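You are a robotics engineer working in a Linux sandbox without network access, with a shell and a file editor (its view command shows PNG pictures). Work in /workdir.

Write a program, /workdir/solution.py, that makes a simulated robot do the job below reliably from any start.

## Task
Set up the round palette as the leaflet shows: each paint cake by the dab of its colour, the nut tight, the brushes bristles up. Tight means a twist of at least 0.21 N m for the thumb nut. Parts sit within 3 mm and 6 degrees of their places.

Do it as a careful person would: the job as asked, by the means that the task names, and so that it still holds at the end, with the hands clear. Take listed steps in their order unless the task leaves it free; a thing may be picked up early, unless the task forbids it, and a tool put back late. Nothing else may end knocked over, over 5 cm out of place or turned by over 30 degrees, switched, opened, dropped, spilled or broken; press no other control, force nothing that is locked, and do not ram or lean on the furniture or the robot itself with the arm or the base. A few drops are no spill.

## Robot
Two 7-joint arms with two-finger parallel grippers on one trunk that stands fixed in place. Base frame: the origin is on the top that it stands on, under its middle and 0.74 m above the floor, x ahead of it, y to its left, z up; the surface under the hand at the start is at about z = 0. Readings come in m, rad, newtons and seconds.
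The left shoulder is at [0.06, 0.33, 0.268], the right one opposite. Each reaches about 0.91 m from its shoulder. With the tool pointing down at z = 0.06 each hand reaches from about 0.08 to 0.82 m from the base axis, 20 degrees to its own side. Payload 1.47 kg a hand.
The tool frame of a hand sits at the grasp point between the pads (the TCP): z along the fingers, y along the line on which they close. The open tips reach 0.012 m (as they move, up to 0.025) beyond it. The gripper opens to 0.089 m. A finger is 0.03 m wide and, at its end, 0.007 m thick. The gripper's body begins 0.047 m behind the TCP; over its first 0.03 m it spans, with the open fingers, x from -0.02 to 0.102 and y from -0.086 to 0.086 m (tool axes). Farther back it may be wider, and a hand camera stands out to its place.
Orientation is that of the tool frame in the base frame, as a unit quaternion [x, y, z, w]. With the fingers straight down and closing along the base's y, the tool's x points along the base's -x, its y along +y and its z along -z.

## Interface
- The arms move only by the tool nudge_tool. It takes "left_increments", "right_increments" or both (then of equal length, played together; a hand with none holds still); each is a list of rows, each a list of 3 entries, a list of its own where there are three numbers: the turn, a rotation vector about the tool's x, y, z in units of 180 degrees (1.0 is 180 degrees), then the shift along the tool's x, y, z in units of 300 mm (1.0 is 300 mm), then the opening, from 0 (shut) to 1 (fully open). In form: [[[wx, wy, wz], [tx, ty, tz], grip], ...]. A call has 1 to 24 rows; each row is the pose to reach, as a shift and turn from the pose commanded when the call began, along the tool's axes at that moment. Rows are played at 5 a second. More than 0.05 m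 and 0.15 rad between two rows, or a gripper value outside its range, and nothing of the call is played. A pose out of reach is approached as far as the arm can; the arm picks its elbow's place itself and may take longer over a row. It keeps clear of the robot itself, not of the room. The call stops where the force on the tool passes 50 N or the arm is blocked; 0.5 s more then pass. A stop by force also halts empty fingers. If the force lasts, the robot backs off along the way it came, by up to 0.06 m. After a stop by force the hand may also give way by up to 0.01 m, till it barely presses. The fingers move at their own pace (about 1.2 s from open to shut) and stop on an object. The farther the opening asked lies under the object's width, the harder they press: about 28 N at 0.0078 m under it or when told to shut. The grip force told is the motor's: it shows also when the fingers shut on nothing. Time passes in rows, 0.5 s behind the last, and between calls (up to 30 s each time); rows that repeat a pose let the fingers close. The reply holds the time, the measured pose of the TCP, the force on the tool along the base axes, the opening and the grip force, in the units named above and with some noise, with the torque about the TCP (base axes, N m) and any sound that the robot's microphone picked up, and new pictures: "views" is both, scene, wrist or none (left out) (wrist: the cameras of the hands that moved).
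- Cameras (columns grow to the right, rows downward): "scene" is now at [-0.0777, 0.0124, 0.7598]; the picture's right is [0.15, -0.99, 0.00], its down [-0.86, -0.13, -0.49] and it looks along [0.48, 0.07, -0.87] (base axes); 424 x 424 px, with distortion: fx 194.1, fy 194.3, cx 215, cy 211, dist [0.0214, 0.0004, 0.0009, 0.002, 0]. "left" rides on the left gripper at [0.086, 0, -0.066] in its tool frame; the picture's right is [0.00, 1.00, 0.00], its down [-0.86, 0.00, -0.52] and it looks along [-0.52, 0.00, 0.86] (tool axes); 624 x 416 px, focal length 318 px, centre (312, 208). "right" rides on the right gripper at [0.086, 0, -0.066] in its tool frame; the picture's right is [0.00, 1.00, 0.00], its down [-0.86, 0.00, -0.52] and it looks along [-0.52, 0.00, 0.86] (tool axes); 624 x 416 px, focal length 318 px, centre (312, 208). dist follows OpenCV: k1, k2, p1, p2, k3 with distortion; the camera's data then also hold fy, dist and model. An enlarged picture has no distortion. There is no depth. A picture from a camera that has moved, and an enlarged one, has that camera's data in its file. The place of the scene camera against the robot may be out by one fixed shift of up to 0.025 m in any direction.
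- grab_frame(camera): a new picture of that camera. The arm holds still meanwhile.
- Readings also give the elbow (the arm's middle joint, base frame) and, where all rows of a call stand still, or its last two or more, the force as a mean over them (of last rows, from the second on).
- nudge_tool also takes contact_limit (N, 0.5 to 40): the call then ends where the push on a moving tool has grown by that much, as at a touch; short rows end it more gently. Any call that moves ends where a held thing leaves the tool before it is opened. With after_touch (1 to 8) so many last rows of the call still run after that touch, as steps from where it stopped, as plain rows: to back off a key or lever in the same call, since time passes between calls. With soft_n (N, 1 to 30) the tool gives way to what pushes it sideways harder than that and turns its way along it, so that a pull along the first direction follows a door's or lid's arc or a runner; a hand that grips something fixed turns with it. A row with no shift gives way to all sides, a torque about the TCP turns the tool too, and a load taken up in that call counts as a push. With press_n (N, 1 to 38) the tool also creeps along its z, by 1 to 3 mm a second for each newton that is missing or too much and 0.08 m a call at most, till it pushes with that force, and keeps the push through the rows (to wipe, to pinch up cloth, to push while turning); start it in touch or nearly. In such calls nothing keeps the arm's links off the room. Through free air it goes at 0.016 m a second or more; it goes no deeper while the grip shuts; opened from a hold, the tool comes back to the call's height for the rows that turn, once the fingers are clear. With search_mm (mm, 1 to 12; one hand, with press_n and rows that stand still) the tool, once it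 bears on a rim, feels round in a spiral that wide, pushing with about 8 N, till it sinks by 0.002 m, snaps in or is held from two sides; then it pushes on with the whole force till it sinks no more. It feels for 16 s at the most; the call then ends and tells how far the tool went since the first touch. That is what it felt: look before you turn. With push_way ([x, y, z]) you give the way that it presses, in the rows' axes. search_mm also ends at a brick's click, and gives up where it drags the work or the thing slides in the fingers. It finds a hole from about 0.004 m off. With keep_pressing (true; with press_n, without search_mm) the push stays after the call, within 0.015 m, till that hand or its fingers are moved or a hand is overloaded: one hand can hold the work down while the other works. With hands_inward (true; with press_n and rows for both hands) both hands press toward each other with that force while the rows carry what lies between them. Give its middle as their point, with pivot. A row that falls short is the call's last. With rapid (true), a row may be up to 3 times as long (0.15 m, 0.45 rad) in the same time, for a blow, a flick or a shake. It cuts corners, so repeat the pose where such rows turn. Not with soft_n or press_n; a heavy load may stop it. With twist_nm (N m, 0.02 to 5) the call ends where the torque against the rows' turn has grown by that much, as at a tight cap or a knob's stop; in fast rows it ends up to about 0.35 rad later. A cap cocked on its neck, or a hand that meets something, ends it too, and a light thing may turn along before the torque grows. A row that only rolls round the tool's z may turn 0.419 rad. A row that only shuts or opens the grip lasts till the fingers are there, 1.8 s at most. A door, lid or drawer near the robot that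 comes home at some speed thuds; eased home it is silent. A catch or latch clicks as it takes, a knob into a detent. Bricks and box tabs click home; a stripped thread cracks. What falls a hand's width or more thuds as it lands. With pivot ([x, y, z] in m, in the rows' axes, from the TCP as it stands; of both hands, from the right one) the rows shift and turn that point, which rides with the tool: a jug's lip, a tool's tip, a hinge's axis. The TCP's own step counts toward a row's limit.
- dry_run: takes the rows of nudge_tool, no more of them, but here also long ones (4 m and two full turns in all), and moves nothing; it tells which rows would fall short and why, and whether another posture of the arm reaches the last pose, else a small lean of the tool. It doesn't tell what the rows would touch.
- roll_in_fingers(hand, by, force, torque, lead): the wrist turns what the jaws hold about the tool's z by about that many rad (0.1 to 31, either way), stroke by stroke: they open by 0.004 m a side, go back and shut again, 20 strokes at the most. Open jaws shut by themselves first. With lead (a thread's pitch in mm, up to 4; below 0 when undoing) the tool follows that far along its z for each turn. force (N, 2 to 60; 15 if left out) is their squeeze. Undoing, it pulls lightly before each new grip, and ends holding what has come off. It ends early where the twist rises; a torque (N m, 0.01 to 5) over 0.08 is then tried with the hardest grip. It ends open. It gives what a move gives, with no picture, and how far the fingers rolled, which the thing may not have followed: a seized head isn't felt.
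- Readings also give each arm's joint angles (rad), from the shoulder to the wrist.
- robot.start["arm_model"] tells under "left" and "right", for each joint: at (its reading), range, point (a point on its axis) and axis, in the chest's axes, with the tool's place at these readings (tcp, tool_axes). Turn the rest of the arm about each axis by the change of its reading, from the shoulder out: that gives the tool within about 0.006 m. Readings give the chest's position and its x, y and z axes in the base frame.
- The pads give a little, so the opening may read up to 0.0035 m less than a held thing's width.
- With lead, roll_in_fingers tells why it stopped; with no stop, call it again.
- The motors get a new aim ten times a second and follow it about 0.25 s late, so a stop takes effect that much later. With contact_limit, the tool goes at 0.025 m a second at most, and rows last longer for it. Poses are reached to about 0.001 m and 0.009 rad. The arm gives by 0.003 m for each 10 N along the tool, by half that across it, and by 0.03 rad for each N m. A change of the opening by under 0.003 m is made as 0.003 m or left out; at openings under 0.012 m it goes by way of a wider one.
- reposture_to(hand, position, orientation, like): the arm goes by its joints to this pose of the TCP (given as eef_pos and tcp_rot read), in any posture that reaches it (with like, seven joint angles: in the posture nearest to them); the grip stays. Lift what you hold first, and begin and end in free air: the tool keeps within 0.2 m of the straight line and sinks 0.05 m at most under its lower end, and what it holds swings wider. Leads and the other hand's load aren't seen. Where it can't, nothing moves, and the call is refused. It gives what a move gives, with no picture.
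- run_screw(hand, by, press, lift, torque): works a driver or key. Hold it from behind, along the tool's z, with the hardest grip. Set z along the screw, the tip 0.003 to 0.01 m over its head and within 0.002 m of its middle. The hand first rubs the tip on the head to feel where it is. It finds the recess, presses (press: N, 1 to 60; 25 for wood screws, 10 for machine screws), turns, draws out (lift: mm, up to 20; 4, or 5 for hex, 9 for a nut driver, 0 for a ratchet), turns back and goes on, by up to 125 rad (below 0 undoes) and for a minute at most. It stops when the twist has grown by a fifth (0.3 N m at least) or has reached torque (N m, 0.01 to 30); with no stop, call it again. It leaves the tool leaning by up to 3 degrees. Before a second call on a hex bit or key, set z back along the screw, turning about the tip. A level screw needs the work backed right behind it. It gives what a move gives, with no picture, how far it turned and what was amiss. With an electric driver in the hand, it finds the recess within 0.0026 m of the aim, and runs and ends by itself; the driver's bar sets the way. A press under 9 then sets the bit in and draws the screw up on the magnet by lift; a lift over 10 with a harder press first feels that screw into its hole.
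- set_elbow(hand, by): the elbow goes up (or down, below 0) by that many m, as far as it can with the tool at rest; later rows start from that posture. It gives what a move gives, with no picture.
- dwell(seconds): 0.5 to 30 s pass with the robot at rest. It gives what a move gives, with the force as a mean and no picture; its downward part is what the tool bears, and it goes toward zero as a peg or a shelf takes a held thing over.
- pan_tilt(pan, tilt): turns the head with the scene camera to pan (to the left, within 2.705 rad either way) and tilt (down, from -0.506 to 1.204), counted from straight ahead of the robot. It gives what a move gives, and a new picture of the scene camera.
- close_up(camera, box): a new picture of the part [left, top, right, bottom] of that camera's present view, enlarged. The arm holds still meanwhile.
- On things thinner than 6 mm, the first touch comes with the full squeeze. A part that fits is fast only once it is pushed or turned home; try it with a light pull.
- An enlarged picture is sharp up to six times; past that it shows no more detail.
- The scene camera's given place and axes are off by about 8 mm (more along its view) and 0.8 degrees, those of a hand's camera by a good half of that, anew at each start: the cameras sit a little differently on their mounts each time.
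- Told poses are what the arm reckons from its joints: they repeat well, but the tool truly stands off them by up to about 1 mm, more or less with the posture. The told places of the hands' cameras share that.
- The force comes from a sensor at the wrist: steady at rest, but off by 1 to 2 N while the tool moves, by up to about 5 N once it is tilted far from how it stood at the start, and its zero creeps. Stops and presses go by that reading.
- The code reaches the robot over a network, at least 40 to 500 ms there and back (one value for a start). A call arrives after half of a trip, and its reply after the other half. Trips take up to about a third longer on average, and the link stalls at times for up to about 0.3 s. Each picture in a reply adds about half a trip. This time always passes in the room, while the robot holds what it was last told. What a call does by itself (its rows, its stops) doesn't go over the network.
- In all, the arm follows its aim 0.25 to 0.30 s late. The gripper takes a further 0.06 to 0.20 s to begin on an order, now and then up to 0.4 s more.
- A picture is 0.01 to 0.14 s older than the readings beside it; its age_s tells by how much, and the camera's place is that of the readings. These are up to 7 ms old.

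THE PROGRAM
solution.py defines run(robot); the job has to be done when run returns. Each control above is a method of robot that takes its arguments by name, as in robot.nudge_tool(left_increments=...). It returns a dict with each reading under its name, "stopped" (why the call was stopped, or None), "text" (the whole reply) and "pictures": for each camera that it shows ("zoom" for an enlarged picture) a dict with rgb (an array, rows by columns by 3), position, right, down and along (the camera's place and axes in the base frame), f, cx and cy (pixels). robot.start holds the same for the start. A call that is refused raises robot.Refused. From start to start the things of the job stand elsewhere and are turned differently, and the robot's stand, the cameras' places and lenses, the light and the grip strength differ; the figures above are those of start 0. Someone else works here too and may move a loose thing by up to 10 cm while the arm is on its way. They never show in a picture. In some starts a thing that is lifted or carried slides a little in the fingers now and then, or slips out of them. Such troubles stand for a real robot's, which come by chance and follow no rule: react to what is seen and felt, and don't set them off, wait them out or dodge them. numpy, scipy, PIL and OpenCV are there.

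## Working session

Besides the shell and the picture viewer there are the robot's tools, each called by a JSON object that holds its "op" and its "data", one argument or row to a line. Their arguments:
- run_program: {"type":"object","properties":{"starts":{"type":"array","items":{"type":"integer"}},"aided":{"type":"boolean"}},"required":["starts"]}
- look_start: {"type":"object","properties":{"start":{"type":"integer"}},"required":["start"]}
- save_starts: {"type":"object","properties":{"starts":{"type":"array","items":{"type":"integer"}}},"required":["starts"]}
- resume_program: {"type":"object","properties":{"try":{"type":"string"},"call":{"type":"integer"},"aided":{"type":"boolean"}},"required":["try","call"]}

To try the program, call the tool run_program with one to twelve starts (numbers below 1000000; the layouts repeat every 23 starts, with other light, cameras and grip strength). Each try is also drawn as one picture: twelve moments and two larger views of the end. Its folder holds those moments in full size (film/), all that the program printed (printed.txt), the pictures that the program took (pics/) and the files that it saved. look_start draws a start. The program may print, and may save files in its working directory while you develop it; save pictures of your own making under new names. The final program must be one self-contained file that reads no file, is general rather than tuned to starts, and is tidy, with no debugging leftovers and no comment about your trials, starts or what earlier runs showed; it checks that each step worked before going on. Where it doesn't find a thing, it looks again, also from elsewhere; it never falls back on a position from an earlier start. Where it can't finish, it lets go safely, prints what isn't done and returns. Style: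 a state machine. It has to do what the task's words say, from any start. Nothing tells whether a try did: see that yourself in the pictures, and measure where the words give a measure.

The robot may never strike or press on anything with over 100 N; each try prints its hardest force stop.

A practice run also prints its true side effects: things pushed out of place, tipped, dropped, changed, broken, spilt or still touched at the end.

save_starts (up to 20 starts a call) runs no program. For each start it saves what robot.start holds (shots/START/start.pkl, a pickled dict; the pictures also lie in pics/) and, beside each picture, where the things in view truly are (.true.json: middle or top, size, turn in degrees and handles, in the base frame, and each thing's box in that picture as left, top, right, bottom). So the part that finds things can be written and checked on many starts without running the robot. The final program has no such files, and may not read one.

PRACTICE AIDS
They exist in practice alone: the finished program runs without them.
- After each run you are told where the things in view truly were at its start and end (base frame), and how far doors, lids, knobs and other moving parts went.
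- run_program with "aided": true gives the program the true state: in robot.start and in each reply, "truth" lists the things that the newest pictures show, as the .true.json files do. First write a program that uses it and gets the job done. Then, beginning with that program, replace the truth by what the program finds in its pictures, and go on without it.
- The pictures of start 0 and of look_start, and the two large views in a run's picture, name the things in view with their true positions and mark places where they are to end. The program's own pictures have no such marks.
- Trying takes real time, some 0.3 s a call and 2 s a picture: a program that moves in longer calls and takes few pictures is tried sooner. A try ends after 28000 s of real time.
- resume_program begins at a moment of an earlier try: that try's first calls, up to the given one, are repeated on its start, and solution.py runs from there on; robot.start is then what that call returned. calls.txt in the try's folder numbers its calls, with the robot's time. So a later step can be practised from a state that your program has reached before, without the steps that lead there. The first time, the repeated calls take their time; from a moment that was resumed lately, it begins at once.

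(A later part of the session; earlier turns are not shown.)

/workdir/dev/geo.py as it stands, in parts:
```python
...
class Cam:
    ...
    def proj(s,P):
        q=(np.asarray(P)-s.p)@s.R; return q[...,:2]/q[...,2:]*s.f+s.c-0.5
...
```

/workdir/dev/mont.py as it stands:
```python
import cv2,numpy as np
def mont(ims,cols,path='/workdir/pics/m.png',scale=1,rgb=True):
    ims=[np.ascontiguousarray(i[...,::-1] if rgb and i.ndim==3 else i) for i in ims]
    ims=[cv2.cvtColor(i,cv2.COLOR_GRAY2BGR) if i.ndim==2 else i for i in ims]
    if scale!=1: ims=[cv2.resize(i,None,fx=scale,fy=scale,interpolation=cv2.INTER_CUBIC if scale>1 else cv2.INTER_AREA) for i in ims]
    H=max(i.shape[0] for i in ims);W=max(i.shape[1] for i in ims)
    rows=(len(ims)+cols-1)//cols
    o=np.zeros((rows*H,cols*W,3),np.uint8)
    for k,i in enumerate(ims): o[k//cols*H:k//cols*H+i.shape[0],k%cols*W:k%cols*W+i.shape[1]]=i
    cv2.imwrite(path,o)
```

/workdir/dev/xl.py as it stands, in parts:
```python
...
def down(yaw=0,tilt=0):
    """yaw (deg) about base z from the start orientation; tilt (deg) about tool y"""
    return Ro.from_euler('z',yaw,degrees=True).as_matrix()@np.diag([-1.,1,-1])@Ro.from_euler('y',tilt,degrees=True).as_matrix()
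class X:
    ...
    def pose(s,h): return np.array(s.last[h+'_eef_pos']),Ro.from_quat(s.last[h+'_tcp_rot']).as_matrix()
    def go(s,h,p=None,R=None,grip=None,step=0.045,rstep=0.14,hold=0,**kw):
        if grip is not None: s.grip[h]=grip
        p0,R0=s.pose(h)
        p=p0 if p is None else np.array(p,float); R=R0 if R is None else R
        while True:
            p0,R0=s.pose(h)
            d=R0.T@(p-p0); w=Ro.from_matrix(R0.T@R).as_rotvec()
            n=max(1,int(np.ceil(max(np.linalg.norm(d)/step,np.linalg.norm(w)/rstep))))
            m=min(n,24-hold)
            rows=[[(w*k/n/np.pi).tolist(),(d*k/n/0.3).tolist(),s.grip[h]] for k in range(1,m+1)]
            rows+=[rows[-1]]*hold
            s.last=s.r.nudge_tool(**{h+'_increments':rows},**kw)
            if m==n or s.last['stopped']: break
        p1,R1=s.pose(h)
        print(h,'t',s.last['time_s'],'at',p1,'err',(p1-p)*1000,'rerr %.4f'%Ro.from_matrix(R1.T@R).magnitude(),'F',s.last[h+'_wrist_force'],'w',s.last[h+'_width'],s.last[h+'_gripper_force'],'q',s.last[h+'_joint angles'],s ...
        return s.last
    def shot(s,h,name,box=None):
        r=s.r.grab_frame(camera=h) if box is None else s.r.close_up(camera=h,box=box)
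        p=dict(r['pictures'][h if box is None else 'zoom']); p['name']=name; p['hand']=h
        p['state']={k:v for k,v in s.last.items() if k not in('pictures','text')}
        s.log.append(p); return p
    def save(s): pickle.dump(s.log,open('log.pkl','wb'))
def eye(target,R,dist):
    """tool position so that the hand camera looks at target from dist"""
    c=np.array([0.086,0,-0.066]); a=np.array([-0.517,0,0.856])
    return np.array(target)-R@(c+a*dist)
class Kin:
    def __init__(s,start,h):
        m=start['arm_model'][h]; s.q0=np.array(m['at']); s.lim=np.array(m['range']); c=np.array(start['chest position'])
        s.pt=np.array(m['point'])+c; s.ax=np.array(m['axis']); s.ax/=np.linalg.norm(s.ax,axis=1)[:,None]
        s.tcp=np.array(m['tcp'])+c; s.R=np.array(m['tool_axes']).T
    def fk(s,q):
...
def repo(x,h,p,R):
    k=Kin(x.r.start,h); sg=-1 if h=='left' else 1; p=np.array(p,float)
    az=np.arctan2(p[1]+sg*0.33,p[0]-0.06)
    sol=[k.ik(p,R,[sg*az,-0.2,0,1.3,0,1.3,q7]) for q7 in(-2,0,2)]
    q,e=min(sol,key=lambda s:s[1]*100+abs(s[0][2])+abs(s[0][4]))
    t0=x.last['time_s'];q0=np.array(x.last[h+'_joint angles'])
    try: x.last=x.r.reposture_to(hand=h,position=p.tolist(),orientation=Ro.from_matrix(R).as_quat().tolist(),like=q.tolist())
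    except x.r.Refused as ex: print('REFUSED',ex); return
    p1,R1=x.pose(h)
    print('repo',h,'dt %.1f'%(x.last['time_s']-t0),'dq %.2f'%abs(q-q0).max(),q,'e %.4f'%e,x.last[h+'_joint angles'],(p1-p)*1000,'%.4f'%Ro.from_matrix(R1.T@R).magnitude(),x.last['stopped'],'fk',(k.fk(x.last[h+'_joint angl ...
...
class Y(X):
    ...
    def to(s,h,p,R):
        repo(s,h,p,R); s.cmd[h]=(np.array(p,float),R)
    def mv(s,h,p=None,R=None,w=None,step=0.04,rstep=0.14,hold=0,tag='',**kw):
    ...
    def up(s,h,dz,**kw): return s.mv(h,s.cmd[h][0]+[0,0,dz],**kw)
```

```bash
cd /workdir; grep 'OFF\|PLATE\|SLEEVE\|NUT' runs/008_start0/printed.txt | cut -c1-140; grep -m1 '^stopped' runs/008_start0/printed.txt; tail -5 runs/008_start0/calls.txt; python3 -c "
import sys;sys.path.insert(0,'dev')
from mont import *
import pickle
L=pickle.load(open('runs/008_start0/log.pkl','rb'))
mont([l['rgb'] for l in L],3)
"
```

```text
OFF [-0. -0.] r t 21.5 at [ 0.374  -0.0609  0.0444] err [-0.9 -0.4  3.3] F [-0.4, 0.4, 0.8] T [-0.01, 0.0, -0.01] w 0.0381 24.2 stopped in r
OFF [-0.1435 -0.9897] r t 27.6 at [ 0.3738 -0.0612  0.0445] err [-0.9  0.3  3.4] F [-0.4, 0.9, 0.4] T [-0.02, 0.01, -0.01] w 0.0381 24.5 sto
OFF [0.1435 0.9897] r t 32.5 at [ 0.3742 -0.0597  0.0487] err [-0.8 -0.2  7.6] F [-0.5, -0.3, 0.0] T [-0.03, -0.02, 0.01] w 0.0381 24.4 stop
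OFF [ 0.9897 -0.1435] r t 37.3 at [ 0.3754 -0.0605  0.0491] err [-0.5  0.2  8. ] F [-0.4, -0.2, -0.8] T [0.02, -0.06, 0.0] w 0.0381 24.3 sto
OFF [-0.9897  0.1435] r t 42.3 at [ 0.3735 -0.0608  0.0456] err [-0.4 -0.4  4.5] F [-0.5, 0.1, 0.3] T [-0.03, -0.02, 0.0] w 0.0381 24.9 stop
OFF [-0.287  -1.9793] r t 47.5 at [ 0.3738 -0.0611  0.0463] err [-0.8  1.4  5.2] F [-1.1, 2.5, 0.2] T [0.05, 0.0, 0.0] w 0.0381 24.2 stopped
OFF [ 1.9793 -0.287 ] r t 52.2 at [ 0.3762 -0.0609  0.048 ] err [-0.6 -0.1  6.9] F [-0.8, 0.0, -0.2] T [-0.04, -0.02, 0.0] w 0.0381 24.1 sto
OFF [-0. -0.] r t 57.2 at [ 0.375  -0.0606  0.0469] err [ 0.1 -0.1  5.8] F [-0.6, -0.1, 0.6] T [-0.04, -0.02, 0.0] w 0.0381 24.5 stopped in 
PLATE l t 86.9 at [0.3897 0.0442 0.0394] err [-0.4 -0.3  2.4] F [-0.4, 0.5, 0.8] T [-0.01, -0.03, -0.05] w 0.0559 28.2 stopped in row 24 (le
SLEEVE r t 110.5 at [0.3891 0.0328 0.0786] err [ 0.6 -0.7  2.6] F [-1.4, -1.2, 5.0] T [-0.02, 0.06, 0.01] w 0.0229 23.1  []
PLATE l t 131.1 at [0.3907 0.0447 0.1272] err [ 0.6  0.2 26.2] F [0.4, 0.3, 0.1] T [0.0, 0.0, -0.05] w 0.0559 28.7 stopped in row 7 (left ha
NUT r t 155.4 at [0.3882 0.0333 0.1265] err [-0.3 -0.2  7.5] F [-0.5, -0.1, 0.2] T [-0.03, -0.05, 0.0] w 0.0278 24.5 stopped in row 14 (righ
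stopped in row 12 (right hand): the force on the tool changed by as much as was asked; the commanded pose now lies on the row's line, as far along as the tool got
81 155.5 s grab_frame
82 219.0 s roll_in_fingers
83 219.1 s grab_frame
84 281.1 s roll_in_fingers
85 281.3 s grab_frame
```

View /workdir/pics/m.png

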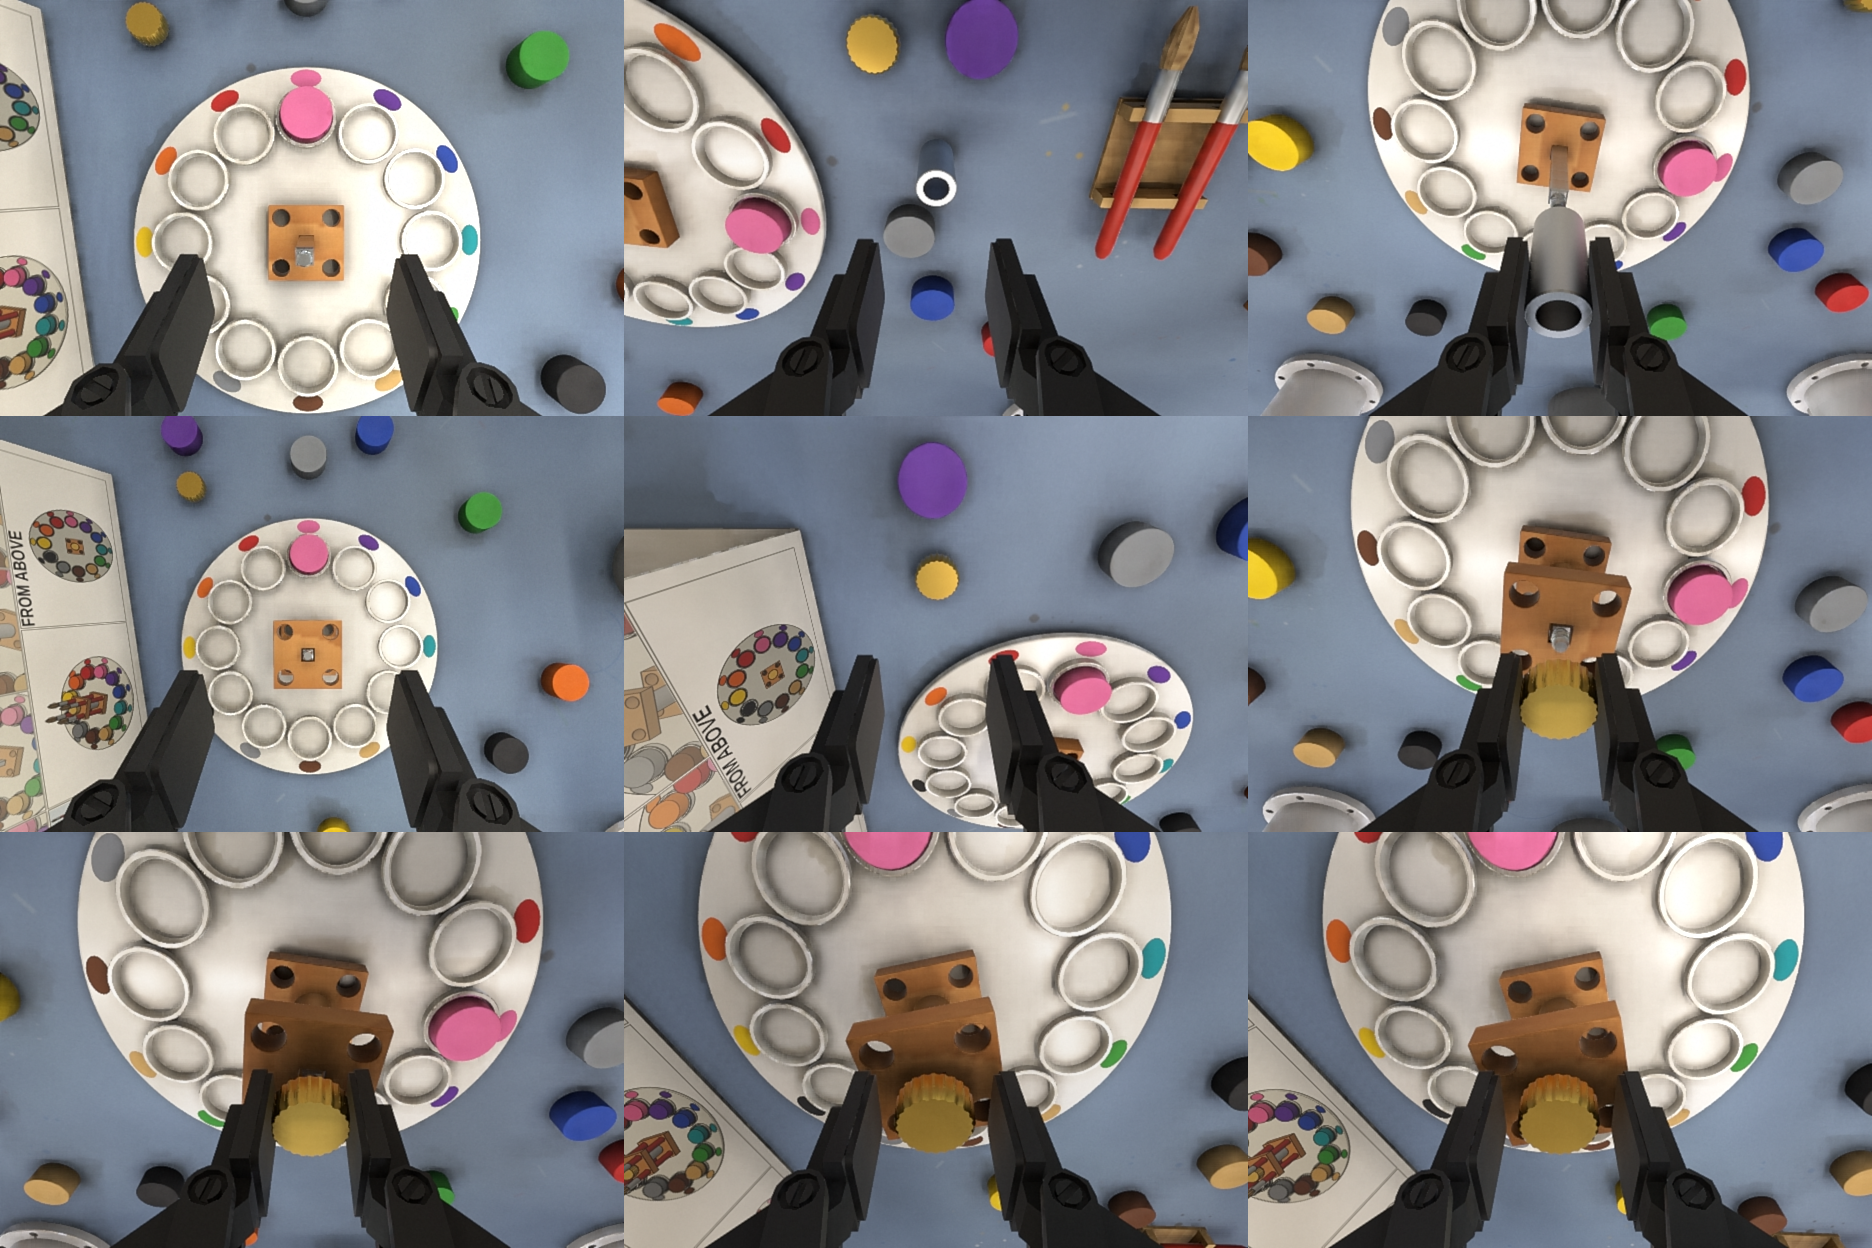

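```bash
cd /workdir; ls runs dev; cat > solution.py <<'E'
import sys,time; sys.path.insert(0,'/workdir/dev')
from xl import *
def run(robot):
    x=Y(robot); h='right'
    for k in range(3):
        t=time.time()
        x.last=robot.roll_in_fingers(hand=h,by=31,force=15,torque=0.3,lead=1.25); print(time.time()-t,x.last['stopped'],[l for l in x.last['text'].split('\n') if not l.startswith(('left','chest','head'))],[k for k in x.last if not k.startswith(('left','right'))]); x.shot(h,'rolled')
    x.save()
E
```

```text
dev:
__pycache__
corr0.npy
geo.py
mont.py
xl.py

runs:
002_start1
003_start0
004_start0
005_start0
006_start0
007_start0
008_start0
```

{"op": "resume_program", "data": {
  "try": "runs/008_start0",
  "call": 85
}}

```text
start 0: the program ran to its end; ended at 358 s after 6 calls; force stops 0; side effects: none; picture: runs/009_start0/film.png
truly, at the start (base frame, m): palette dish middle [0.388, 0.033, 0.05], turned -98.0 degrees; yellow paint cake middle [0.39, 0.241, 0.01], turned 20.0 degrees; orange paint cake middle [0.125, 0.108, 0.01], turned -143.0 degrees; red paint cake middle [0.234, -0.248, 0.01], turned 59.0 degrees; pink paint cake middle [0.324, -0.257, 0.01], turned -90.0 degrees; purple paint cake middle [0.489, -0.209, 0.01], turned -101.0 degrees; blue paint cake middle [0.288, -0.182, 0.01], turned -101.0 degrees; teal paint cake middle [0.375, 0.304, 0.01], turned 174.0 degrees; green paint cake middle [0.189, -0.081, 0.01], turned -164.0 degrees; beige paint cake middle [0.201, 0.273, 0.01], turned -155.0 degrees; brown paint cake middle [0.283, 0.315, 0.01], turned -99.0 degrees; grey paint cake middle [0.36, -0.165, 0.01], turned -113.0 degrees; black paint cake middle [0.196, 0.174, 0.01], turned -94.0 degrees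; brush plate middle [0.571, 0.357, 0.007], turned -165.0 degrees; brush plate middle [0.489, 0.334, 0.007], turned -82.0 degrees; spacer sleeve middle [0.418, -0.185, 0.025], turned 86.0 degrees
truly, at the end (base frame, m): palette dish middle [0.388, 0.033, 0.05], turned -98.0 degrees; yellow paint cake middle [0.39, 0.241, 0.01], turned 20.0 degrees; orange paint cake middle [0.125, 0.108, 0.01], turned -143.0 degrees; red paint cake middle [0.234, -0.248, 0.01], turned 59.0 degrees; pink paint cake middle [0.374, -0.061, 0.022], turned -98.0 degrees; purple paint cake middle [0.489, -0.209, 0.01], turned -101.0 degrees; blue paint cake middle [0.288, -0.182, 0.01], turned -101.0 degrees; teal paint cake middle [0.375, 0.304, 0.01], turned 174.0 degrees; green paint cake middle [0.189, -0.081, 0.01], turned -164.0 degrees; beige paint cake middle [0.201, 0.273, 0.01], turned -155.0 degrees; brown paint cake middle [0.283, 0.315, 0.01], turned -99.0 degrees; grey paint cake middle [0.36, -0.165, 0.01], turned -113.0 degrees; black paint cake middle [0.196, 0.174, 0.01], turned -94.0 degrees; brush plate middle [0.388, 0.033, 0.083], turned 172.0 degrees; brush plate middle [0.388, 0.033, 0.019], turned 172.0 degrees; spacer sleeve middle [0.388, 0.033, 0.051], turned 86.0 degrees
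54.70332622528076 the twist at the wrist rose to the torque asked for ['time_s: 317.5', 'right_eef_pos: [0.3877, 0.0333, 0.1192]', 'right_tcp_rot: [0.98, 0.197, 0.006, 0.0]', 'right_wrist_force: [0.2, -0.4, -0.3]', 'right_mean force: [0.06, -0.4, -0.39]', 'right_wrist_torque: [0.05, 0.05, -0.01]', 'right_width: 0.0411', 'right_gripper_force: 0.1', 'right_joint angles: [0.504, 0.211, 0.346, 2.131, -0.11, 0.805, 0.522]', 'right_elbow: [0.147, -0.2621, 0.5441]', 'fingers rolled: 4.869', 'strokes: 4', 'stopped: the twist at the wrist rose to the torque asked for'] ['stopped', 'text', 'time_s', 'chest position', 'chest axes', 'head pan, tilt', 'fingers rolled', 'strokes', 'pictures']
15.946141481399536 the twist at the wrist rose to the torque asked for ['time_s: 330.0', 'right_eef_pos: [0.3879, 0.0334, 0.119]', 'right_tcp_rot: [0.984, 0.178, 0.007, 0.0]', 'right_wrist_force: [0.2, -0.4, -0.5]', 'right_mean force: [0.23, -0.48, -0.38]', 'right_wrist_torque: [0.04, 0.04, -0.01]', 'right_width: 0.0411', 'right_gripper_force: 0.0', 'right_joint angles: [0.508, 0.211, 0.342, 2.131, -0.11, 0.803, 0.56]', 'right_elbow: [0.147, -0.2611, 0.544]', 'fingers rolled: 0.017', 'strokes: 2', 'stopped: the twist at the wrist rose to the torque asked for'] ['stopped', 'text', 'time_s', 'chest position', 'chest axes', 'head pan, tilt', 'fingers rolled', 'strokes', 'pictures']
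37.80014395713806 the twist at the wrist rose to the torque asked for ['time_s: 357.9', 'right_eef_pos: [0.388, 0.0336, 0.1176]', 'right_tcp_rot: [0.845, 0.535, 0.005, 0.002]', 'right_wrist_force: [0.1, -0.1, -0.7]', 'right_mean force: [0.19, -0.34, -0.56]', 'right_wrist_torque: [0.0, 0.03, -0.01]', 'right_width: 0.0411', 'right_gripper_force: 0.0', 'right_joint angles: [0.424, 0.222, 0.429, 2.131, -0.136, 0.805, -0.192]', 'right_elbow: [0.152, -0.2639, 0.543]', 'fingers rolled: 2.827', 'strokes: 4', 'stopped: the twist at the wrist rose to the torque asked for'] ['stopped', 'text', 'time_s', 'chest position', 'chest axes', 'head pan, tilt', 'fingers rolled', 'strokes', 'pictures']
```

```bash
cd /workdir; cat runs/009_start0/calls.txt | tail -8; cat > solution.py <<'E'
import sys,time; sys.path.insert(0,'/workdir/dev')
from xl import *
D=np.array([0.3885,0.0335]); YAW=-8.25
def run(robot):
    x=Y(robot); h='right'
    x.mv(h,w=0.0,hold=1)
    for k in range(8):
        x.mv(h,R=x.cmd[h][1]@Ro.from_rotvec([0,0,0.012]).as_matrix(),hold=1); print('   yaw',Ro.from_matrix(x.pose(h)[1]).as_euler('xyz')[2])
        if abs(x.last['right_wrist_torque'][2])>0.33: break
    x.mv(h,w=0.04); x.up(h,0.08)
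    for yaw,tilt,d in [(180,31,0.2),(90,31,0.2),(90,-10,0.22)]:
        R=down(yaw,tilt); x.to(h,eye([0.41,-0.37,0.02],R,d),R); x.shot(h,'brush'); x.shot(h,'brushz',[156,60,468,268] if yaw==180 else [156,104,468,312])
    x.save()
E
```

```text
84 281.1 s roll_in_fingers
85 281.3 s grab_frame
86 317.5 s roll_in_fingers
87 317.6 s grab_frame
88 330.0 s roll_in_fingers
89 330.1 s grab_frame
90 357.9 s roll_in_fingers
91 358.1 s grab_frame
```

{"op": "resume_program", "data": {
  "try": "runs/009_start0",
  "call": 87
}}

```text
start 0: the program ran to its end; ended at 334 s after 17 calls; force stops 0; side effects: none; picture: runs/010_start0/film.png
truly, at the start (base frame, m): palette dish middle [0.388, 0.033, 0.05], turned -98.0 degrees; yellow paint cake middle [0.39, 0.241, 0.01], turned 20.0 degrees; orange paint cake middle [0.125, 0.108, 0.01], turned -143.0 degrees; red paint cake middle [0.234, -0.248, 0.01], turned 59.0 degrees; pink paint cake middle [0.324, -0.257, 0.01], turned -90.0 degrees; purple paint cake middle [0.489, -0.209, 0.01], turned -101.0 degrees; blue paint cake middle [0.288, -0.182, 0.01], turned -101.0 degrees; teal paint cake middle [0.375, 0.304, 0.01], turned 174.0 degrees; green paint cake middle [0.189, -0.081, 0.01], turned -164.0 degrees; beige paint cake middle [0.201, 0.273, 0.01], turned -155.0 degrees; brown paint cake middle [0.283, 0.315, 0.01], turned -99.0 degrees; grey paint cake middle [0.36, -0.165, 0.01], turned -113.0 degrees; black paint cake middle [0.196, 0.174, 0.01], turned -94.0 degrees; brush plate middle [0.571, 0.357, 0.007], turned -165.0 degrees; brush plate middle [0.489, 0.334, 0.007], turned -82.0 degrees; spacer sleeve middle [0.418, -0.185, 0.025], turned 86.0 degrees
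truly, at the end (base frame, m): palette dish middle [0.388, 0.033, 0.05], turned -98.0 degrees; yellow paint cake middle [0.39, 0.241, 0.01], turned 20.0 degrees; orange paint cake middle [0.125, 0.108, 0.01], turned -143.0 degrees; red paint cake middle [0.234, -0.248, 0.01], turned 59.0 degrees; pink paint cake middle [0.374, -0.061, 0.022], turned -98.0 degrees; purple paint cake middle [0.489, -0.209, 0.01], turned -101.0 degrees; blue paint cake middle [0.288, -0.182, 0.01], turned -101.0 degrees; teal paint cake middle [0.375, 0.304, 0.01], turned 174.0 degrees; green paint cake middle [0.189, -0.081, 0.01], turned -164.0 degrees; beige paint cake middle [0.201, 0.273, 0.01], turned -155.0 degrees; brown paint cake middle [0.283, 0.315, 0.01], turned -99.0 degrees; grey paint cake middle [0.36, -0.165, 0.01], turned -113.0 degrees; black paint cake middle [0.196, 0.174, 0.01], turned -94.0 degrees; brush plate middle [0.388, 0.033, 0.083], turned 172.0 degrees; brush plate middle [0.388, 0.033, 0.019], turned 172.0 degrees; spacer sleeve middle [0.388, 0.033, 0.051], turned 86.0 degrees
 r t 319.5 at [0.3879 0.0333 0.119 ] err [0. 0. 0.] F [0.2, -0.6, -0.4] T [0.08, 0.02, -0.14] w 0.0274 27.7  []
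 r t 320.6 at [0.3879 0.0333 0.119 ] err [0. 0. 0.] F [0.0, -1.0, -0.1] T [0.05, 0.0, 0.31] w 0.0278 27.7  []
   yaw 0.38656460790693603
 r t 321.7 at [0.3879 0.0333 0.119 ] err [0. 0. 0.] F [0.5, -0.8, -0.4] T [0.12, 0.11, 0.21] w 0.0278 27.8  []
   yaw 0.3763626622728269
 r t 322.7 at [0.3879 0.0333 0.119 ] err [0. 0. 0.] F [0.6, -0.8, -0.6] T [0.12, 0.03, 0.24] w 0.0278 27.8  []
   yaw 0.3641941003141471
 r t 323.8 at [0.3879 0.0333 0.119 ] err [0. 0. 0.] F [0.4, -0.8, -0.4] T [0.1, 0.07, 0.21] w 0.0278 28.4  []
   yaw 0.3559621743709507
 r t 324.9 at [0.3879 0.0333 0.119 ] err [0. 0. 0.] F [0.3, -0.7, -0.3] T [0.04, 0.0, 0.34] w 0.0278 27.6  []
   yaw 0.34379391543684124
 r t 326.1 at [0.3879 0.0333 0.119 ] err [0. 0. 0.] F [-0.1, -0.8, -0.4] T [0.11, -0.01, -0.01] w 0.0403 0.1  []
 r t 327.4 at [0.3871 0.0331 0.199 ] err [-0.8 -0.2  0. ] F [-0.2, -0.8, -0.5] T [0.11, -0.02, -0.02] w 0.0403 0.1  []
REFUSED it found no way there; nothing moved
repo right dt 3.6 dq 1.75 [ 0.2791 -0.1043  0.      2.5336 -0.6381  0.9813  2.2844] e 0.0000 [0.202, -0.105, 0.072, 2.536, -0.63, 0.976, 2.279] [-0.4    -0.8673 -0.0357] 0.0047 None fk [-0.1601 -0.6369 -0.4781]
repo right dt 2.7 dq 1.18 [-0.3309 -0.1854  0.      2.5196  0.2154  0.8761  1.0959] e 0.0000 [-0.314, -0.185, -0.017, 2.52, 0.215, 0.871, 1.096] [ 0.3    -0.0408 -0.2447] 0.0045 None fk [ 0.7613 -0.1035  0.3403]
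```

```bash
cd /workdir; cat > /tmp/g.py <<'E'
import sys;sys.path.insert(0,'dev')
from geo import *; from mont import *; import pickle
x=np.load('dev/corr0.npy')
L=pickle.load(open('runs/010_start0/log.pkl','rb'))
ims=[]
for i in (3,5):
    c=Cam(L[i],x[:6]); res=0.00014
    X,Y=np.meshgrid(np.arange(0.31,0.50,res),np.arange(-0.325,-0.415,-res))
    uv=c.proj(np.dstack([X,Y,0.018+0*X])).astype(np.float32)
    o=cv2.remap(c.rgb,uv[...,0],uv[...,1],cv2.INTER_CUBIC)
    for a in np.arange(0.31,0.5,0.01):
        for b in np.arange(-0.33,-0.41,-0.01): cv2.circle(o,(int(round((a-0.31)/res)),int(round((-0.325-b)/res))),2,(0,255,0),-1)
    ims.append(o)
mont(ims,1)
E
python3 /tmp/g.py
```

```text
(no output)
```

View /workdir/pics/m.png

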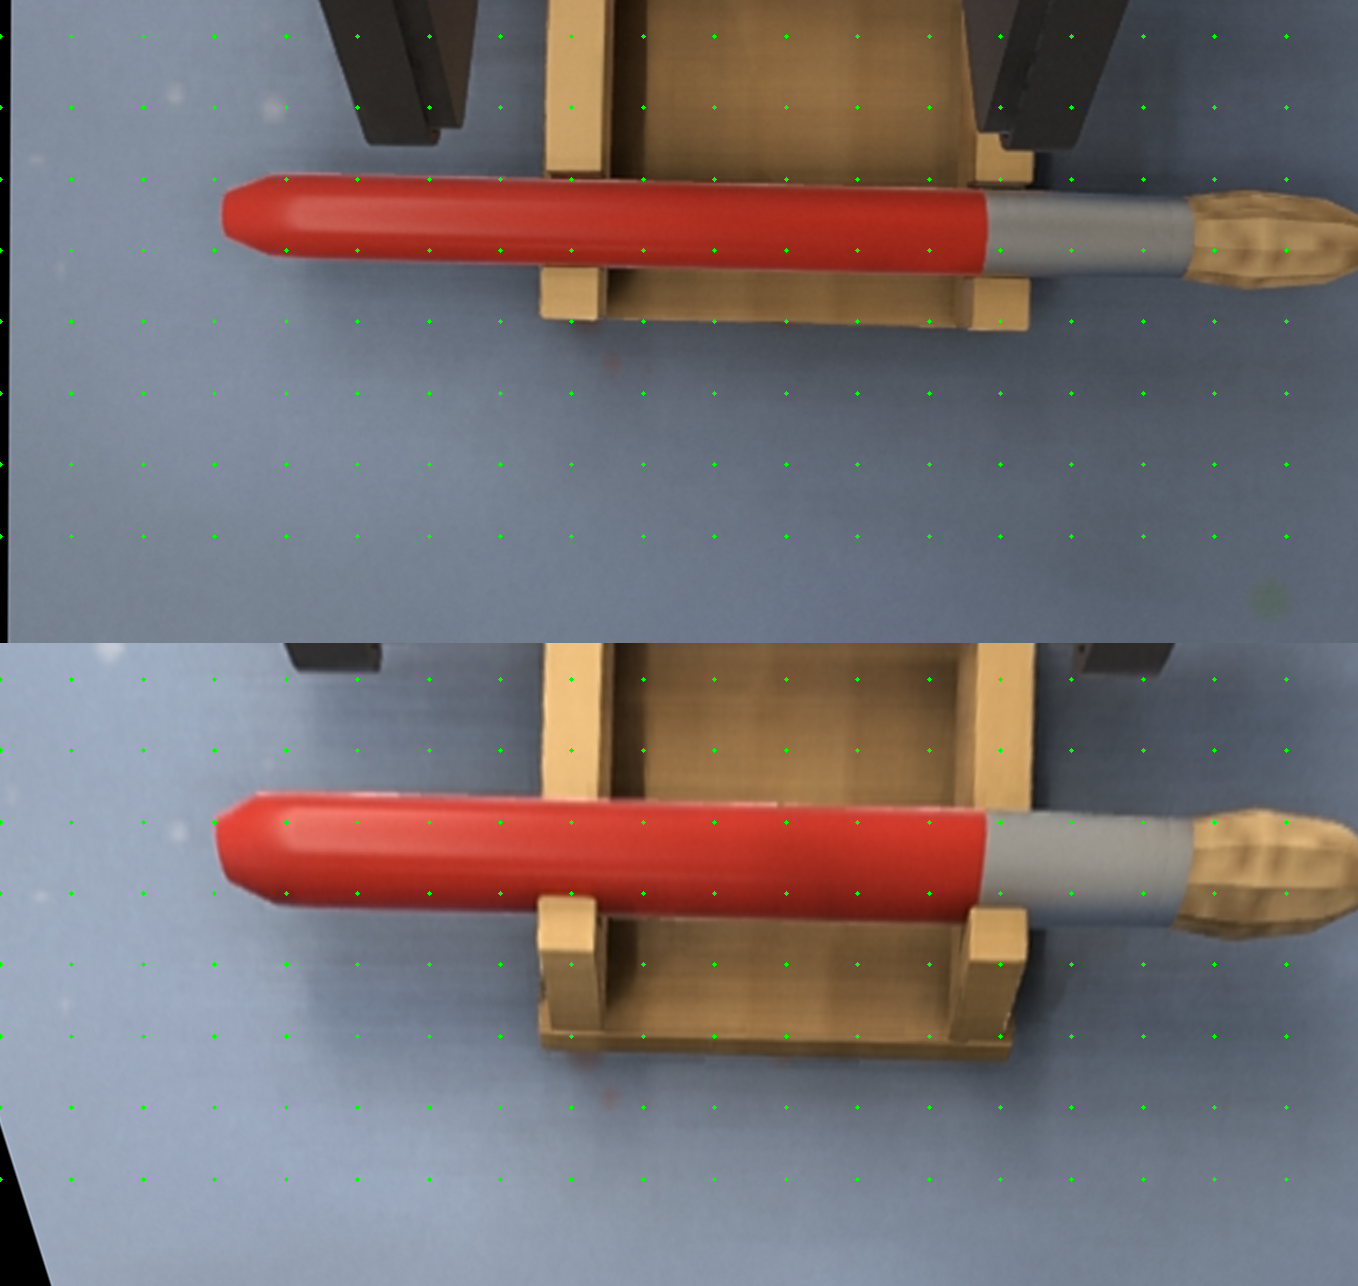

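```bash
mkdir -p /workdir/src && cd /workdir && cat > src/p1_base.py <<'E'
"""Sets up the round palette as its leaflet shows.

The hand cameras survey the table and are calibrated on the dish. A state machine then takes
the parts in the leaflet's order: it locates a part, grips it, measures how it sits in the
fingers and where the dish stands, inserts it by feel and checks by eye that it is seated.
Lengths are in m, angles in rad; poses are 4 x 4 matrices in the base frame.
"""
import itertools
from dataclasses import dataclass
from enum import Enum, auto

import cv2
import numpy as np
from scipy import ndimage
from scipy.optimize import least_squares, linear_sum_assignment
from scipy.spatial.transform import Rotation

# ---------------------------------------------------------------------------------------------
# The kit
# ---------------------------------------------------------------------------------------------


@dataclass(frozen=True)
class Kind:
    """Shape of a part. Its frame sits at its middle, with z pointing up once it is in place."""
    name: str
    radius: float       # half the side, if it is square
    height: float
    grip_level: float   # of the fingers' lowest corner, over the part's underside
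    square: bool = False
    reversible: bool = True


CAKE = Kind("paint cake", 0.019, 0.019, 0.008)
PLATE = Kind("brush plate", 0.028, 0.014, 0.002, square=True)
SLEEVE = Kind("spacer sleeve", 0.0115, 0.050, 0.026)
NUT = Kind("thumb nut", 0.0137, 0.018, 0.004, reversible=False)
BRUSH = Kind("brush", 0.006, 0.162, 0.117, reversible=False)

DISH_RADIUS, DISH_FLOOR = 0.136, 0.012
WELL_RING, WELL_RIM = 0.095, 0.019
DAB_RING, DAB_LEVEL, DAB_HALF_AXES = 0.1255, 0.0127, (0.0073, 0.0116)
POST_HALF, POST_SHOULDER, POST_TOP = 0.005, 0.090, 0.100
THREAD_PITCH_MM = 1.25
TIGHT_NM, TIGHTENING_NM = 0.21, 0.30
PLATE_HOLE_OFFSET, PLATE_HOLE_RADIUS, PLATE_SQUARE_HALF = 0.0187, 0.0066, 0.0055
SLEEVE_BORE = 0.0075
BRUSH_TAPER, BRUSH_HANDLE, BRUSH_FERRULE = 0.007, 0.107, 0.135    # from the handle's end
BRUSH_ON_REST = 0.018
LEAFLET_HEIGHT, LEAFLET_DEPTH = 0.28, 0.15

# The cakes in the order of the leaflet's steps 2 to 4.
CAKE_ORDER = ("pink", "red", "orange", "yellow", "green", "teal", "blue", "purple",
              "black", "grey", "brown", "beige")

# ---------------------------------------------------------------------------------------------
# Geometry
# ---------------------------------------------------------------------------------------------

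UP = np.array([0.0, 0.0, 1.0])


class Setback(Exception):
    """A step could not be carried out; the state machine tries it afresh."""


def frame(position=(0, 0, 0), turn=(0, 0, 0)):
    """Pose(s) from position(s) and rotation vector(s)."""
    position, turn = np.broadcast_arrays(np.asarray(position, float), np.asarray(turn, float))
    pose = np.tile(np.eye(4), position.shape[:-1] + (1, 1))
    matrices = Rotation.from_rotvec(turn.reshape(-1, 3).copy()).as_matrix()
    pose[..., :3, :3] = matrices.reshape(position.shape + (3,))
    pose[..., :3, 3] = position
    return pose


def yawed(angles):
    return frame(turn=np.multiply.outer(angles, UP))


def moved(pose, shift):
    """The pose(s) shifted along the base axes."""
    return frame(shift) @ pose


def inverse(pose):
    return np.linalg.inv(pose)


def apply(pose, points):
    """Points (n, 3) carried by pose(s) (..., 4, 4)."""
    return points @ np.swapaxes(pose[..., :3, :3], -1, -2) + pose[..., None, :3, 3]


def turn_of(pose):
    return Rotation.from_matrix(pose[..., :3, :3]).as_rotvec()


def norm(vectors):
    return np.sqrt(np.einsum("...i,...i", vectors, vectors))


def unit(vectors):
    return vectors / np.maximum(norm(vectors), 1e-12)[..., None]


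def round_trip(count):
    return np.arange(count) * 2 * np.pi / count


def heading(angles):
    return np.stack([np.cos(angles), np.sin(angles), np.zeros_like(angles)], -1)


def between(start, end, shares):
    """Poses on the straight way from start to end."""
    shares = np.asarray(shares, float)[:, None]
    step = inverse(start) @ end
    return start @ frame(shares * step[:3, 3], shares * turn_of(step))


def aligned(pose, axis):
    """The pose turned about its origin, the shortest way, until its z lies along axis."""
    cross = np.cross(pose[:3, 2], axis)
    angle = np.arctan2(norm(cross), pose[:3, 2] @ axis)
    about = unit(cross) if norm(cross) > 1e-9 else pose[:3, 0]
    result = frame(turn=about * angle) @ pose
    result[:3, 3] = pose[:3, 3]
    return result


def lean(pose):
    """Angle between the pose's z and the vertical."""
    return np.arccos(np.clip(pose[..., 2, 2], -1, 1))


@dataclass
class Solid:
    """A cylinder about its pose's z, or a box where two half widths are given."""
    pose: np.ndarray
    half_width: object
    half_height: float

    def distance(self, points):
        local = np.abs((points - self.pose[:3, 3]) @ self.pose[:3, :3])
        if np.ndim(self.half_width):
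            excess = local - [*self.half_width, self.half_height]
        else:
            excess = np.stack([norm(local[..., :2]) - self.half_width,
                               local[..., 2] - self.half_height], -1)
        return norm(np.maximum(excess, 0)) + np.minimum(excess.max(-1), 0)

    @property
    def reach(self):
        return np.hypot(np.linalg.norm(self.half_width), self.half_height)


def solid_of(kind, pose):
    return Solid(pose, (kind.radius,) * 2 if kind.square else kind.radius, kind.height / 2)


def nearest(solids, points, within=0.15):
    """Distance from each point to the nearest solid; solids farther off are skipped."""
    flat = points.reshape(-1, 3)
    result = np.full(len(flat), within)
    for solid in solids:
        near = norm(flat - solid.pose[:3, 3]) < solid.reach + within
        if near.any():
            result[near] = np.minimum(result[near], solid.distance(flat[near]))
    return result.reshape(points.shape[:-1])


def balls_of(kind, pose):
    """Balls (x, y, z, radius) that fill a part."""
    size = min(kind.radius, kind.height / 2, 0.007)
    spread, top = kind.radius - size, kind.height / 2 - size
    ring = heading(round_trip(8)) * spread
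    if kind.square:
        ring[1::2] *= np.sqrt(2)
    ring = np.vstack([ring, np.zeros(3)]) if spread > 0 else np.zeros((1, 3))
    levels = np.linspace(-top, top, int(np.ceil(top / size)) + 1)
    centres = apply(pose, np.concatenate([ring + level * UP for level in levels]))
    return np.c_[centres, np.full(len(centres), size)]


def ball_gap(first, second):
    """Least gap between two sets of balls (..., n, 4) and (..., m, 4)."""
    centres, others = first[..., :3], second[..., :3]
    squares = (norm(centres)[..., :, None] ** 2 + norm(others)[..., None, :] ** 2
               - 2 * centres @ np.swapaxes(others, -1, -2))
    gaps = np.sqrt(np.maximum(squares, 0)) - first[..., :, None, 3] - second[..., None, :, 3]
    return gaps.min((-1, -2))


def carried(pose, balls):
    """Balls (n, 4) carried by pose(s)."""
    centres = apply(pose, balls[:, :3])
    return np.concatenate([centres, np.broadcast_to(balls[:, 3:], centres.shape[:-1] + (1,))], -1)


E
cat > src/p2_arm.py <<'E'
# ---------------------------------------------------------------------------------------------
# The robot
# ---------------------------------------------------------------------------------------------

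FULL_OPENING = 0.0888
FINGER_HALF_WIDTH = 0.015
FINGERS_DOWN = frame(turn=(np.pi, 0, 0))
CAMERA_MOUNT = frame((0.0863, 0, -0.0664), (0, -0.5435, 0)) @ yawed(np.pi / 2)
MAST = np.array([(0, 0, 0.02, 0.055), (0, 0, 0.06, 0.05), (0.015, 0, 0.1, 0.04), (-0.04, 0, 0.12, 0.04)]
                + [(-0.14 * (z - 0.12), 0, z, 0.035) for z in np.arange(0.14, 0.72, 0.04)]
                + [(-0.08, 0, 0.76, 0.09)])


def fingertip(opening):
    """How far the tips reach beyond the TCP; the fingers swing on parallel links."""
    return np.sqrt(0.055 ** 2 - (opening / 2 - 0.0089) ** 2) - 0.030


def finger_balls(opening):
    """The fingers and their links, as balls in the tool frame."""
    tip, half = fingertip(opening), opening / 2
    joint = np.array([0, half + 0.010, tip - 0.045, 0.013])
    knuckle = np.array([0, 0.045 + 0.355 * opening, -0.04 - 0.4 * opening, 0.012])
    one = np.array([(x, half + 0.0035, tip - z, 0.0035)
                    for x in np.linspace(-0.0125, 0.0125, 5) for z in (0.003, 0.011)]
                   + [(x, half + 0.007, tip - z, 0.0075) for x in (-0.008, 0.008) for z in (0.022, 0.034)]
                   + [joint, (joint + knuckle) / 2, knuckle])
    return np.vstack([one, one * [1, -1, 1, 1]])


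def hand_balls(opening):
    """The whole gripper with its camera, as balls in the tool frame."""
    body = ([(0, y, -0.068, 0.023) for y in (-0.03, -0.01, 0.01, 0.03)]
            + [(0, y, -0.1, 0.032) for y in (-0.02, 0.02)]
            + [(0, 0, -0.135, 0.046), (0, 0, -0.17, 0.048), (0, 0, -0.21, 0.042), (0, 0, -0.25, 0.042)]
            + [(-0.046, 0, -0.092, 0.02), (-0.046, 0, -0.115, 0.02)]
            + [(0.094, 0, -0.08, 0.021), (0.072, 0, -0.103, 0.009), (0.055, 0, -0.115, 0.009)])
    return np.vstack([finger_balls(opening), body])


class Link:
    """The line to the robot; it keeps the newest readings."""

    def __init__(self, robot):
        self.robot = robot
        self.readings = dict(robot.start)

    def call(self, control, **arguments):
        try:
            reply = getattr(self.robot, control)(**arguments)
        except self.robot.Refused as refusal:
            raise Setback(f"{control} was refused: {refusal}") from refusal
        self.readings.update(reply)
        return reply


class Arm:
    """Kinematics and moves of one arm, and what its hand holds."""

    def __init__(self, link, side):
        self.link, self.side = link, side
        model = link.readings["arm_model"][side]
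        chest = np.array(link.readings["chest position"])
        self.zero = np.array(model["at"])
        self.low, self.high = np.array(model["range"]).T
        self.points = np.array(model["point"]) + chest
        self.axes = unit(np.array(model["axis"]))
        self.flange = frame(np.array(model["tcp"]) + chest,
                            Rotation.from_matrix(np.array(model["tool_axes"]).T).as_rotvec())
        self.shoulder = self.points[1]
        self.outward = np.sign(self.shoulder[1])
        self.column = np.array([(*self.shoulder[:2], z, radius) for z, radius in
                                ((-0.01, 0.066), (0.04, 0.052), (0.09, 0.05), (0.14, 0.05), (0.19, 0.055))])
        self.aim = self.pose                # the pose last commanded
        self.grip = self.opening            # the opening last commanded
        self.camera_error = np.zeros(6)     # shift and turn of the camera on its mount
        self.load = None                    # the part in the fingers
        self.hold = None                    # its pose in the tool frame

    def reading(self, name):
        return self.link.readings[f"{self.side}_{name}"]

    @property
    def pose(self):
        return frame(self.reading("eef_pos"), Rotation.from_quat(self.reading("tcp_rot")).as_rotvec())

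    @property
    def joints(self):
        return np.array(self.reading("joint angles"))

    @property
    def opening(self):
        return self.reading("width")

    def forward(self, postures):
        """Tool poses, and points on and directions of the joint axes, for postures (n, 7)."""
        turns = frame(turn=(postures - self.zero)[..., None] * self.axes)
        turns[..., :3, 3] = self.points - np.einsum("njab,jb->nja", turns[..., :3, :3], self.points)
        chain = turns.copy()
        for joint in range(1, 7):
            chain[:, joint] = chain[:, joint - 1] @ turns[:, joint]
        axes = np.einsum("njab,jb->nja", chain[..., :3, :3], self.axes)
        points = np.einsum("njab,jb->nja", chain[..., :3, :3], self.points) + chain[..., :3, 3]
        return chain[:, -1] @ self.flange, points, axes

    def solve(self, poses, seeds, steps=12):
        """Postures near the seeds that reach the poses, and which of them do."""
        postures = np.array(seeds, float)
        for _ in range(steps):
            tools, points, axes = self.forward(postures)
            error = np.c_[poses[:, :3, 3] - tools[:, :3, 3],
                          0.3 * turn_of(poses @ np.swapaxes(tools, 1, 2) * np.pad(np.ones((3, 3)), (0, 1)))]
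            columns = np.concatenate([np.cross(axes, tools[:, None, :3, 3] - points), 0.3 * axes], -1)
            free = np.ones_like(postures)
            for _ in range(2):
                usable = columns * free[..., None]
                gram = np.swapaxes(usable, 1, 2) @ usable + 2e-4 * np.eye(6)
                change = (usable @ np.linalg.solve(gram, error[..., None]))[..., 0]
                free *= ~(((postures <= self.low + 0.06) & (change < 0))
                          | ((postures >= self.high - 0.06) & (change > 0)))
            change /= np.maximum(np.abs(change).max(1, keepdims=True) / 0.5, 1)
            postures = np.clip(postures + change, self.low + 0.06, self.high - 0.06)
        return postures, norm(error) < 0.002

    def postures_for(self, poses):
        """Elbow-up postures for the poses: (indices of the poses, postures)."""
        swings = np.array([(0, 0), (0.9, 0), (-0.9, 0), (0, 1.6), (0, -1.6), (0, 2.8), (0, -2.8)])
        index = np.repeat(np.arange(len(poses)), len(swings))
        elbow, wrist = np.tile(swings, (len(poses), 1)).T
        toward = poses[index, :3, 3] - 0.2 * poses[index, :3, 2] - self.shoulder
        bearing = np.arctan2(toward[:, 1], toward[:, 0]) * self.axes[0, 2]
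        seeds = np.tile([0, -0.1, 0, 2.1, 0, 1.0, 0], (len(index), 1))
        seeds[:, 0], seeds[:, 2], seeds[:, 4] = bearing - 0.8 * elbow, elbow, wrist
        tools, _, axes = self.forward(seeds)
        across, wanted = tools[:, :3, 0], poses[index, :3, 0]
        seeds[:, 6] = np.arctan2(np.sum(np.cross(across, wanted) * axes[:, 6], 1), np.sum(across * wanted, 1))
        postures, reached = self.solve(poses[index], np.clip(seeds, self.low + 0.1, self.high - 0.1), 25)
        return index[reached], postures[reached]

    def strain(self, postures):
        """How awkward the postures are: twisted, stretched or near a joint's stop."""
        room = np.minimum(postures - self.low, self.high - postures)
        return (0.5 * postures[:, 2] ** 2 + 0.12 * postures[:, 4] ** 2
                + 6 * (np.maximum(0.35 - room, 0) ** 2).sum(1)
                + 3 * np.maximum(0.7 - postures[:, 3], 0))

    def shape(self, postures):
        """Tool poses, and the upper arm and the forearm as balls."""
        tools, points, axes = self.forward(postures)
        shoulder, bend, elbow, wrist = (points[:, joint] for joint in (1, 2, 3, 4))
        along = axes[:, 4] * np.sum((wrist - elbow) * axes[:, 4], 1, keepdims=True)

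        def balls(*entries):
            return np.stack([np.c_[centre, np.full(len(centre), radius)] for centre, radius in entries], 1)

        upper = balls(*[(shoulder + share * (bend - shoulder) + side * axes[:, 1], 0.05)
                        for share in (0, 0.25) for side in (-0.045, 0.045)],
                      *[(shoulder + share * (bend - shoulder), 0.055) for share in (0.5, 0.75)],
                      *[(elbow + side * axes[:, 3], 0.05) for side in (-0.045, 0.045)])
        lower = balls(*[(wrist - share * along, 0.05) for share in (0.8, 0.6, 0.4, 0.2)],
                      *[(wrist + side * axes[:, 5], 0.042) for side in (-0.025, 0.025)])
        return tools, upper, lower

    def balls(self):
        """The whole arm as it stands."""
        _, upper, lower = self.shape(self.joints[None])
        return np.vstack([self.column, upper[0], lower[0], carried(self.pose, hand_balls(self.opening))])

    def burden(self, opening=None):
        """The hand and what it holds, as balls in the tool frame."""
        balls = hand_balls(self.opening if opening is None else opening)
        return np.vstack([balls, balls_of(self.load.kind, self.hold)]) if self.load else balls

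    def _play(self, poses, **options):
        steps = inverse(self.aim) @ poses
        grip = float(np.clip(self.grip / FULL_OPENING, 0, 1))
        rows = [[(turn_of(step) / np.pi).tolist(), (step[:3, 3] / 0.3).tolist(), grip] for step in steps]
        return self.link.call("nudge_tool", **{f"{self.side}_increments": rows}, **options)["stopped"]

    def _resync(self):
        if norm(self.pose[:3, 3] - self.aim[:3, 3]) > 0.003 or norm(turn_of(inverse(self.aim) @ self.pose)) > 0.03:
            self.aim = self.pose

    def glide(self, goal, stride=0.035, **options):
        """Moves the tool straight to goal. Returns why it was stopped, if it was."""
        start = self.aim
        way = goal[:3, 3] - start[:3, 3]
        count = int(np.ceil(max(norm(way) / stride, norm(turn_of(inverse(start) @ goal)) / 0.12, 1)))
        poses = between(start, goal, np.arange(1, count + 1) / count)
        stopped = None
        for first in range(0, count, 24):
            stopped = self._play(poses[first:first + 24], **options)
            self.aim = poses[first:first + 24][-1]
            if stopped:
                share = (self.pose[:3, 3] - start[:3, 3]) @ way / max(way @ way, 1e-9)
                self.aim = between(start, goal, [share])[0]
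                break
        self._resync()
        return stopped

    def rise(self, height, **options):
        return self.glide(moved(self.aim, height * UP), **options)

    def set_opening(self, opening):
        self.grip = opening
        self._play(self.aim[None])

    def feel_down(self, force, search_mm):
        """Presses straight down and feels round for the hole."""
        self._play(np.stack([self.aim] * 2), press_n=force, search_mm=search_mm,
                   push_way=(-self.aim[2, :3]).tolist())
        self.aim = self.pose

    def swing(self, goal, posture):
        """Goes by the joints to goal, in that posture. Returns why it was stopped, if it was."""
        reply = self.link.call("reposture_to", hand=self.side, position=goal[:3, 3].tolist(),
                               orientation=Rotation.from_matrix(goal[:3, :3]).as_quat().tolist(),
                               like=posture.tolist())
        self.aim = goal
        self._resync()
        return reply["stopped"]

    def roll(self, angle, **options):
        """Screws on what is between the jaws. Returns the reply."""
        reply = self.link.call("roll_in_fingers", hand=self.side, by=angle, **options)
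        self.aim, self.grip = self.pose, self.opening
        return reply


E
cat > /tmp/t.py <<'E'
import pickle,time,numpy as np
src=open('src/p1_base.py').read()+open('src/p2_arm.py').read()
exec(src)
np.set_printoptions(precision=3,suppress=True,linewidth=200)
class Rb: start=pickle.load(open('shots/0/start.pkl','rb'))
for side in('left','right'):
    a=Arm(Link(Rb),side)
    p=Rb.start['pictures'][side]
    print((a.pose@CAMERA_MOUNT)[:3].T.ravel(),p['right'],p['down'],p['along'],p['position'])
    rng=np.random.default_rng(0)
    P=frame(np.c_[rng.uniform(0.1,0.6,100),rng.uniform(-0.1,0.6,100)*a.outward,rng.uniform(0.03,0.3,100)])@yawed(rng.uniform(0,6.28,100))@FINGERS_DOWN@frame(turn=np.outer(rng.uniform(-0.3,1.2,100),[0,1,0]))
    t=time.time(); i,q=a.postures_for(P); print(time.time()-t,len(set(i)),len(i))
    print(np.abs(a.forward(q)[0]-P[i]).max())
E
python3 /tmp/t.py
```

```text
[-0.002  1.     0.002  0.856  0.001  0.517  0.517  0.003 -0.856  0.312  0.236  0.364] [-0.001  1.     0.004] [ 0.856 -0.001  0.517] [ 0.517  0.004 -0.856] [0.312 0.236 0.364]
0.22234535217285156 97 600
0.003660548567710309
[ 0.002  1.     0.     0.855 -0.002  0.519  0.519 -0.001 -0.855  0.288 -0.114  0.427] [0.003 1.    0.002] [ 0.855 -0.003  0.518] [ 0.518  0.    -0.855] [ 0.289 -0.113  0.427]
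0.20529484748840332 94 596
0.005465858073718716
```

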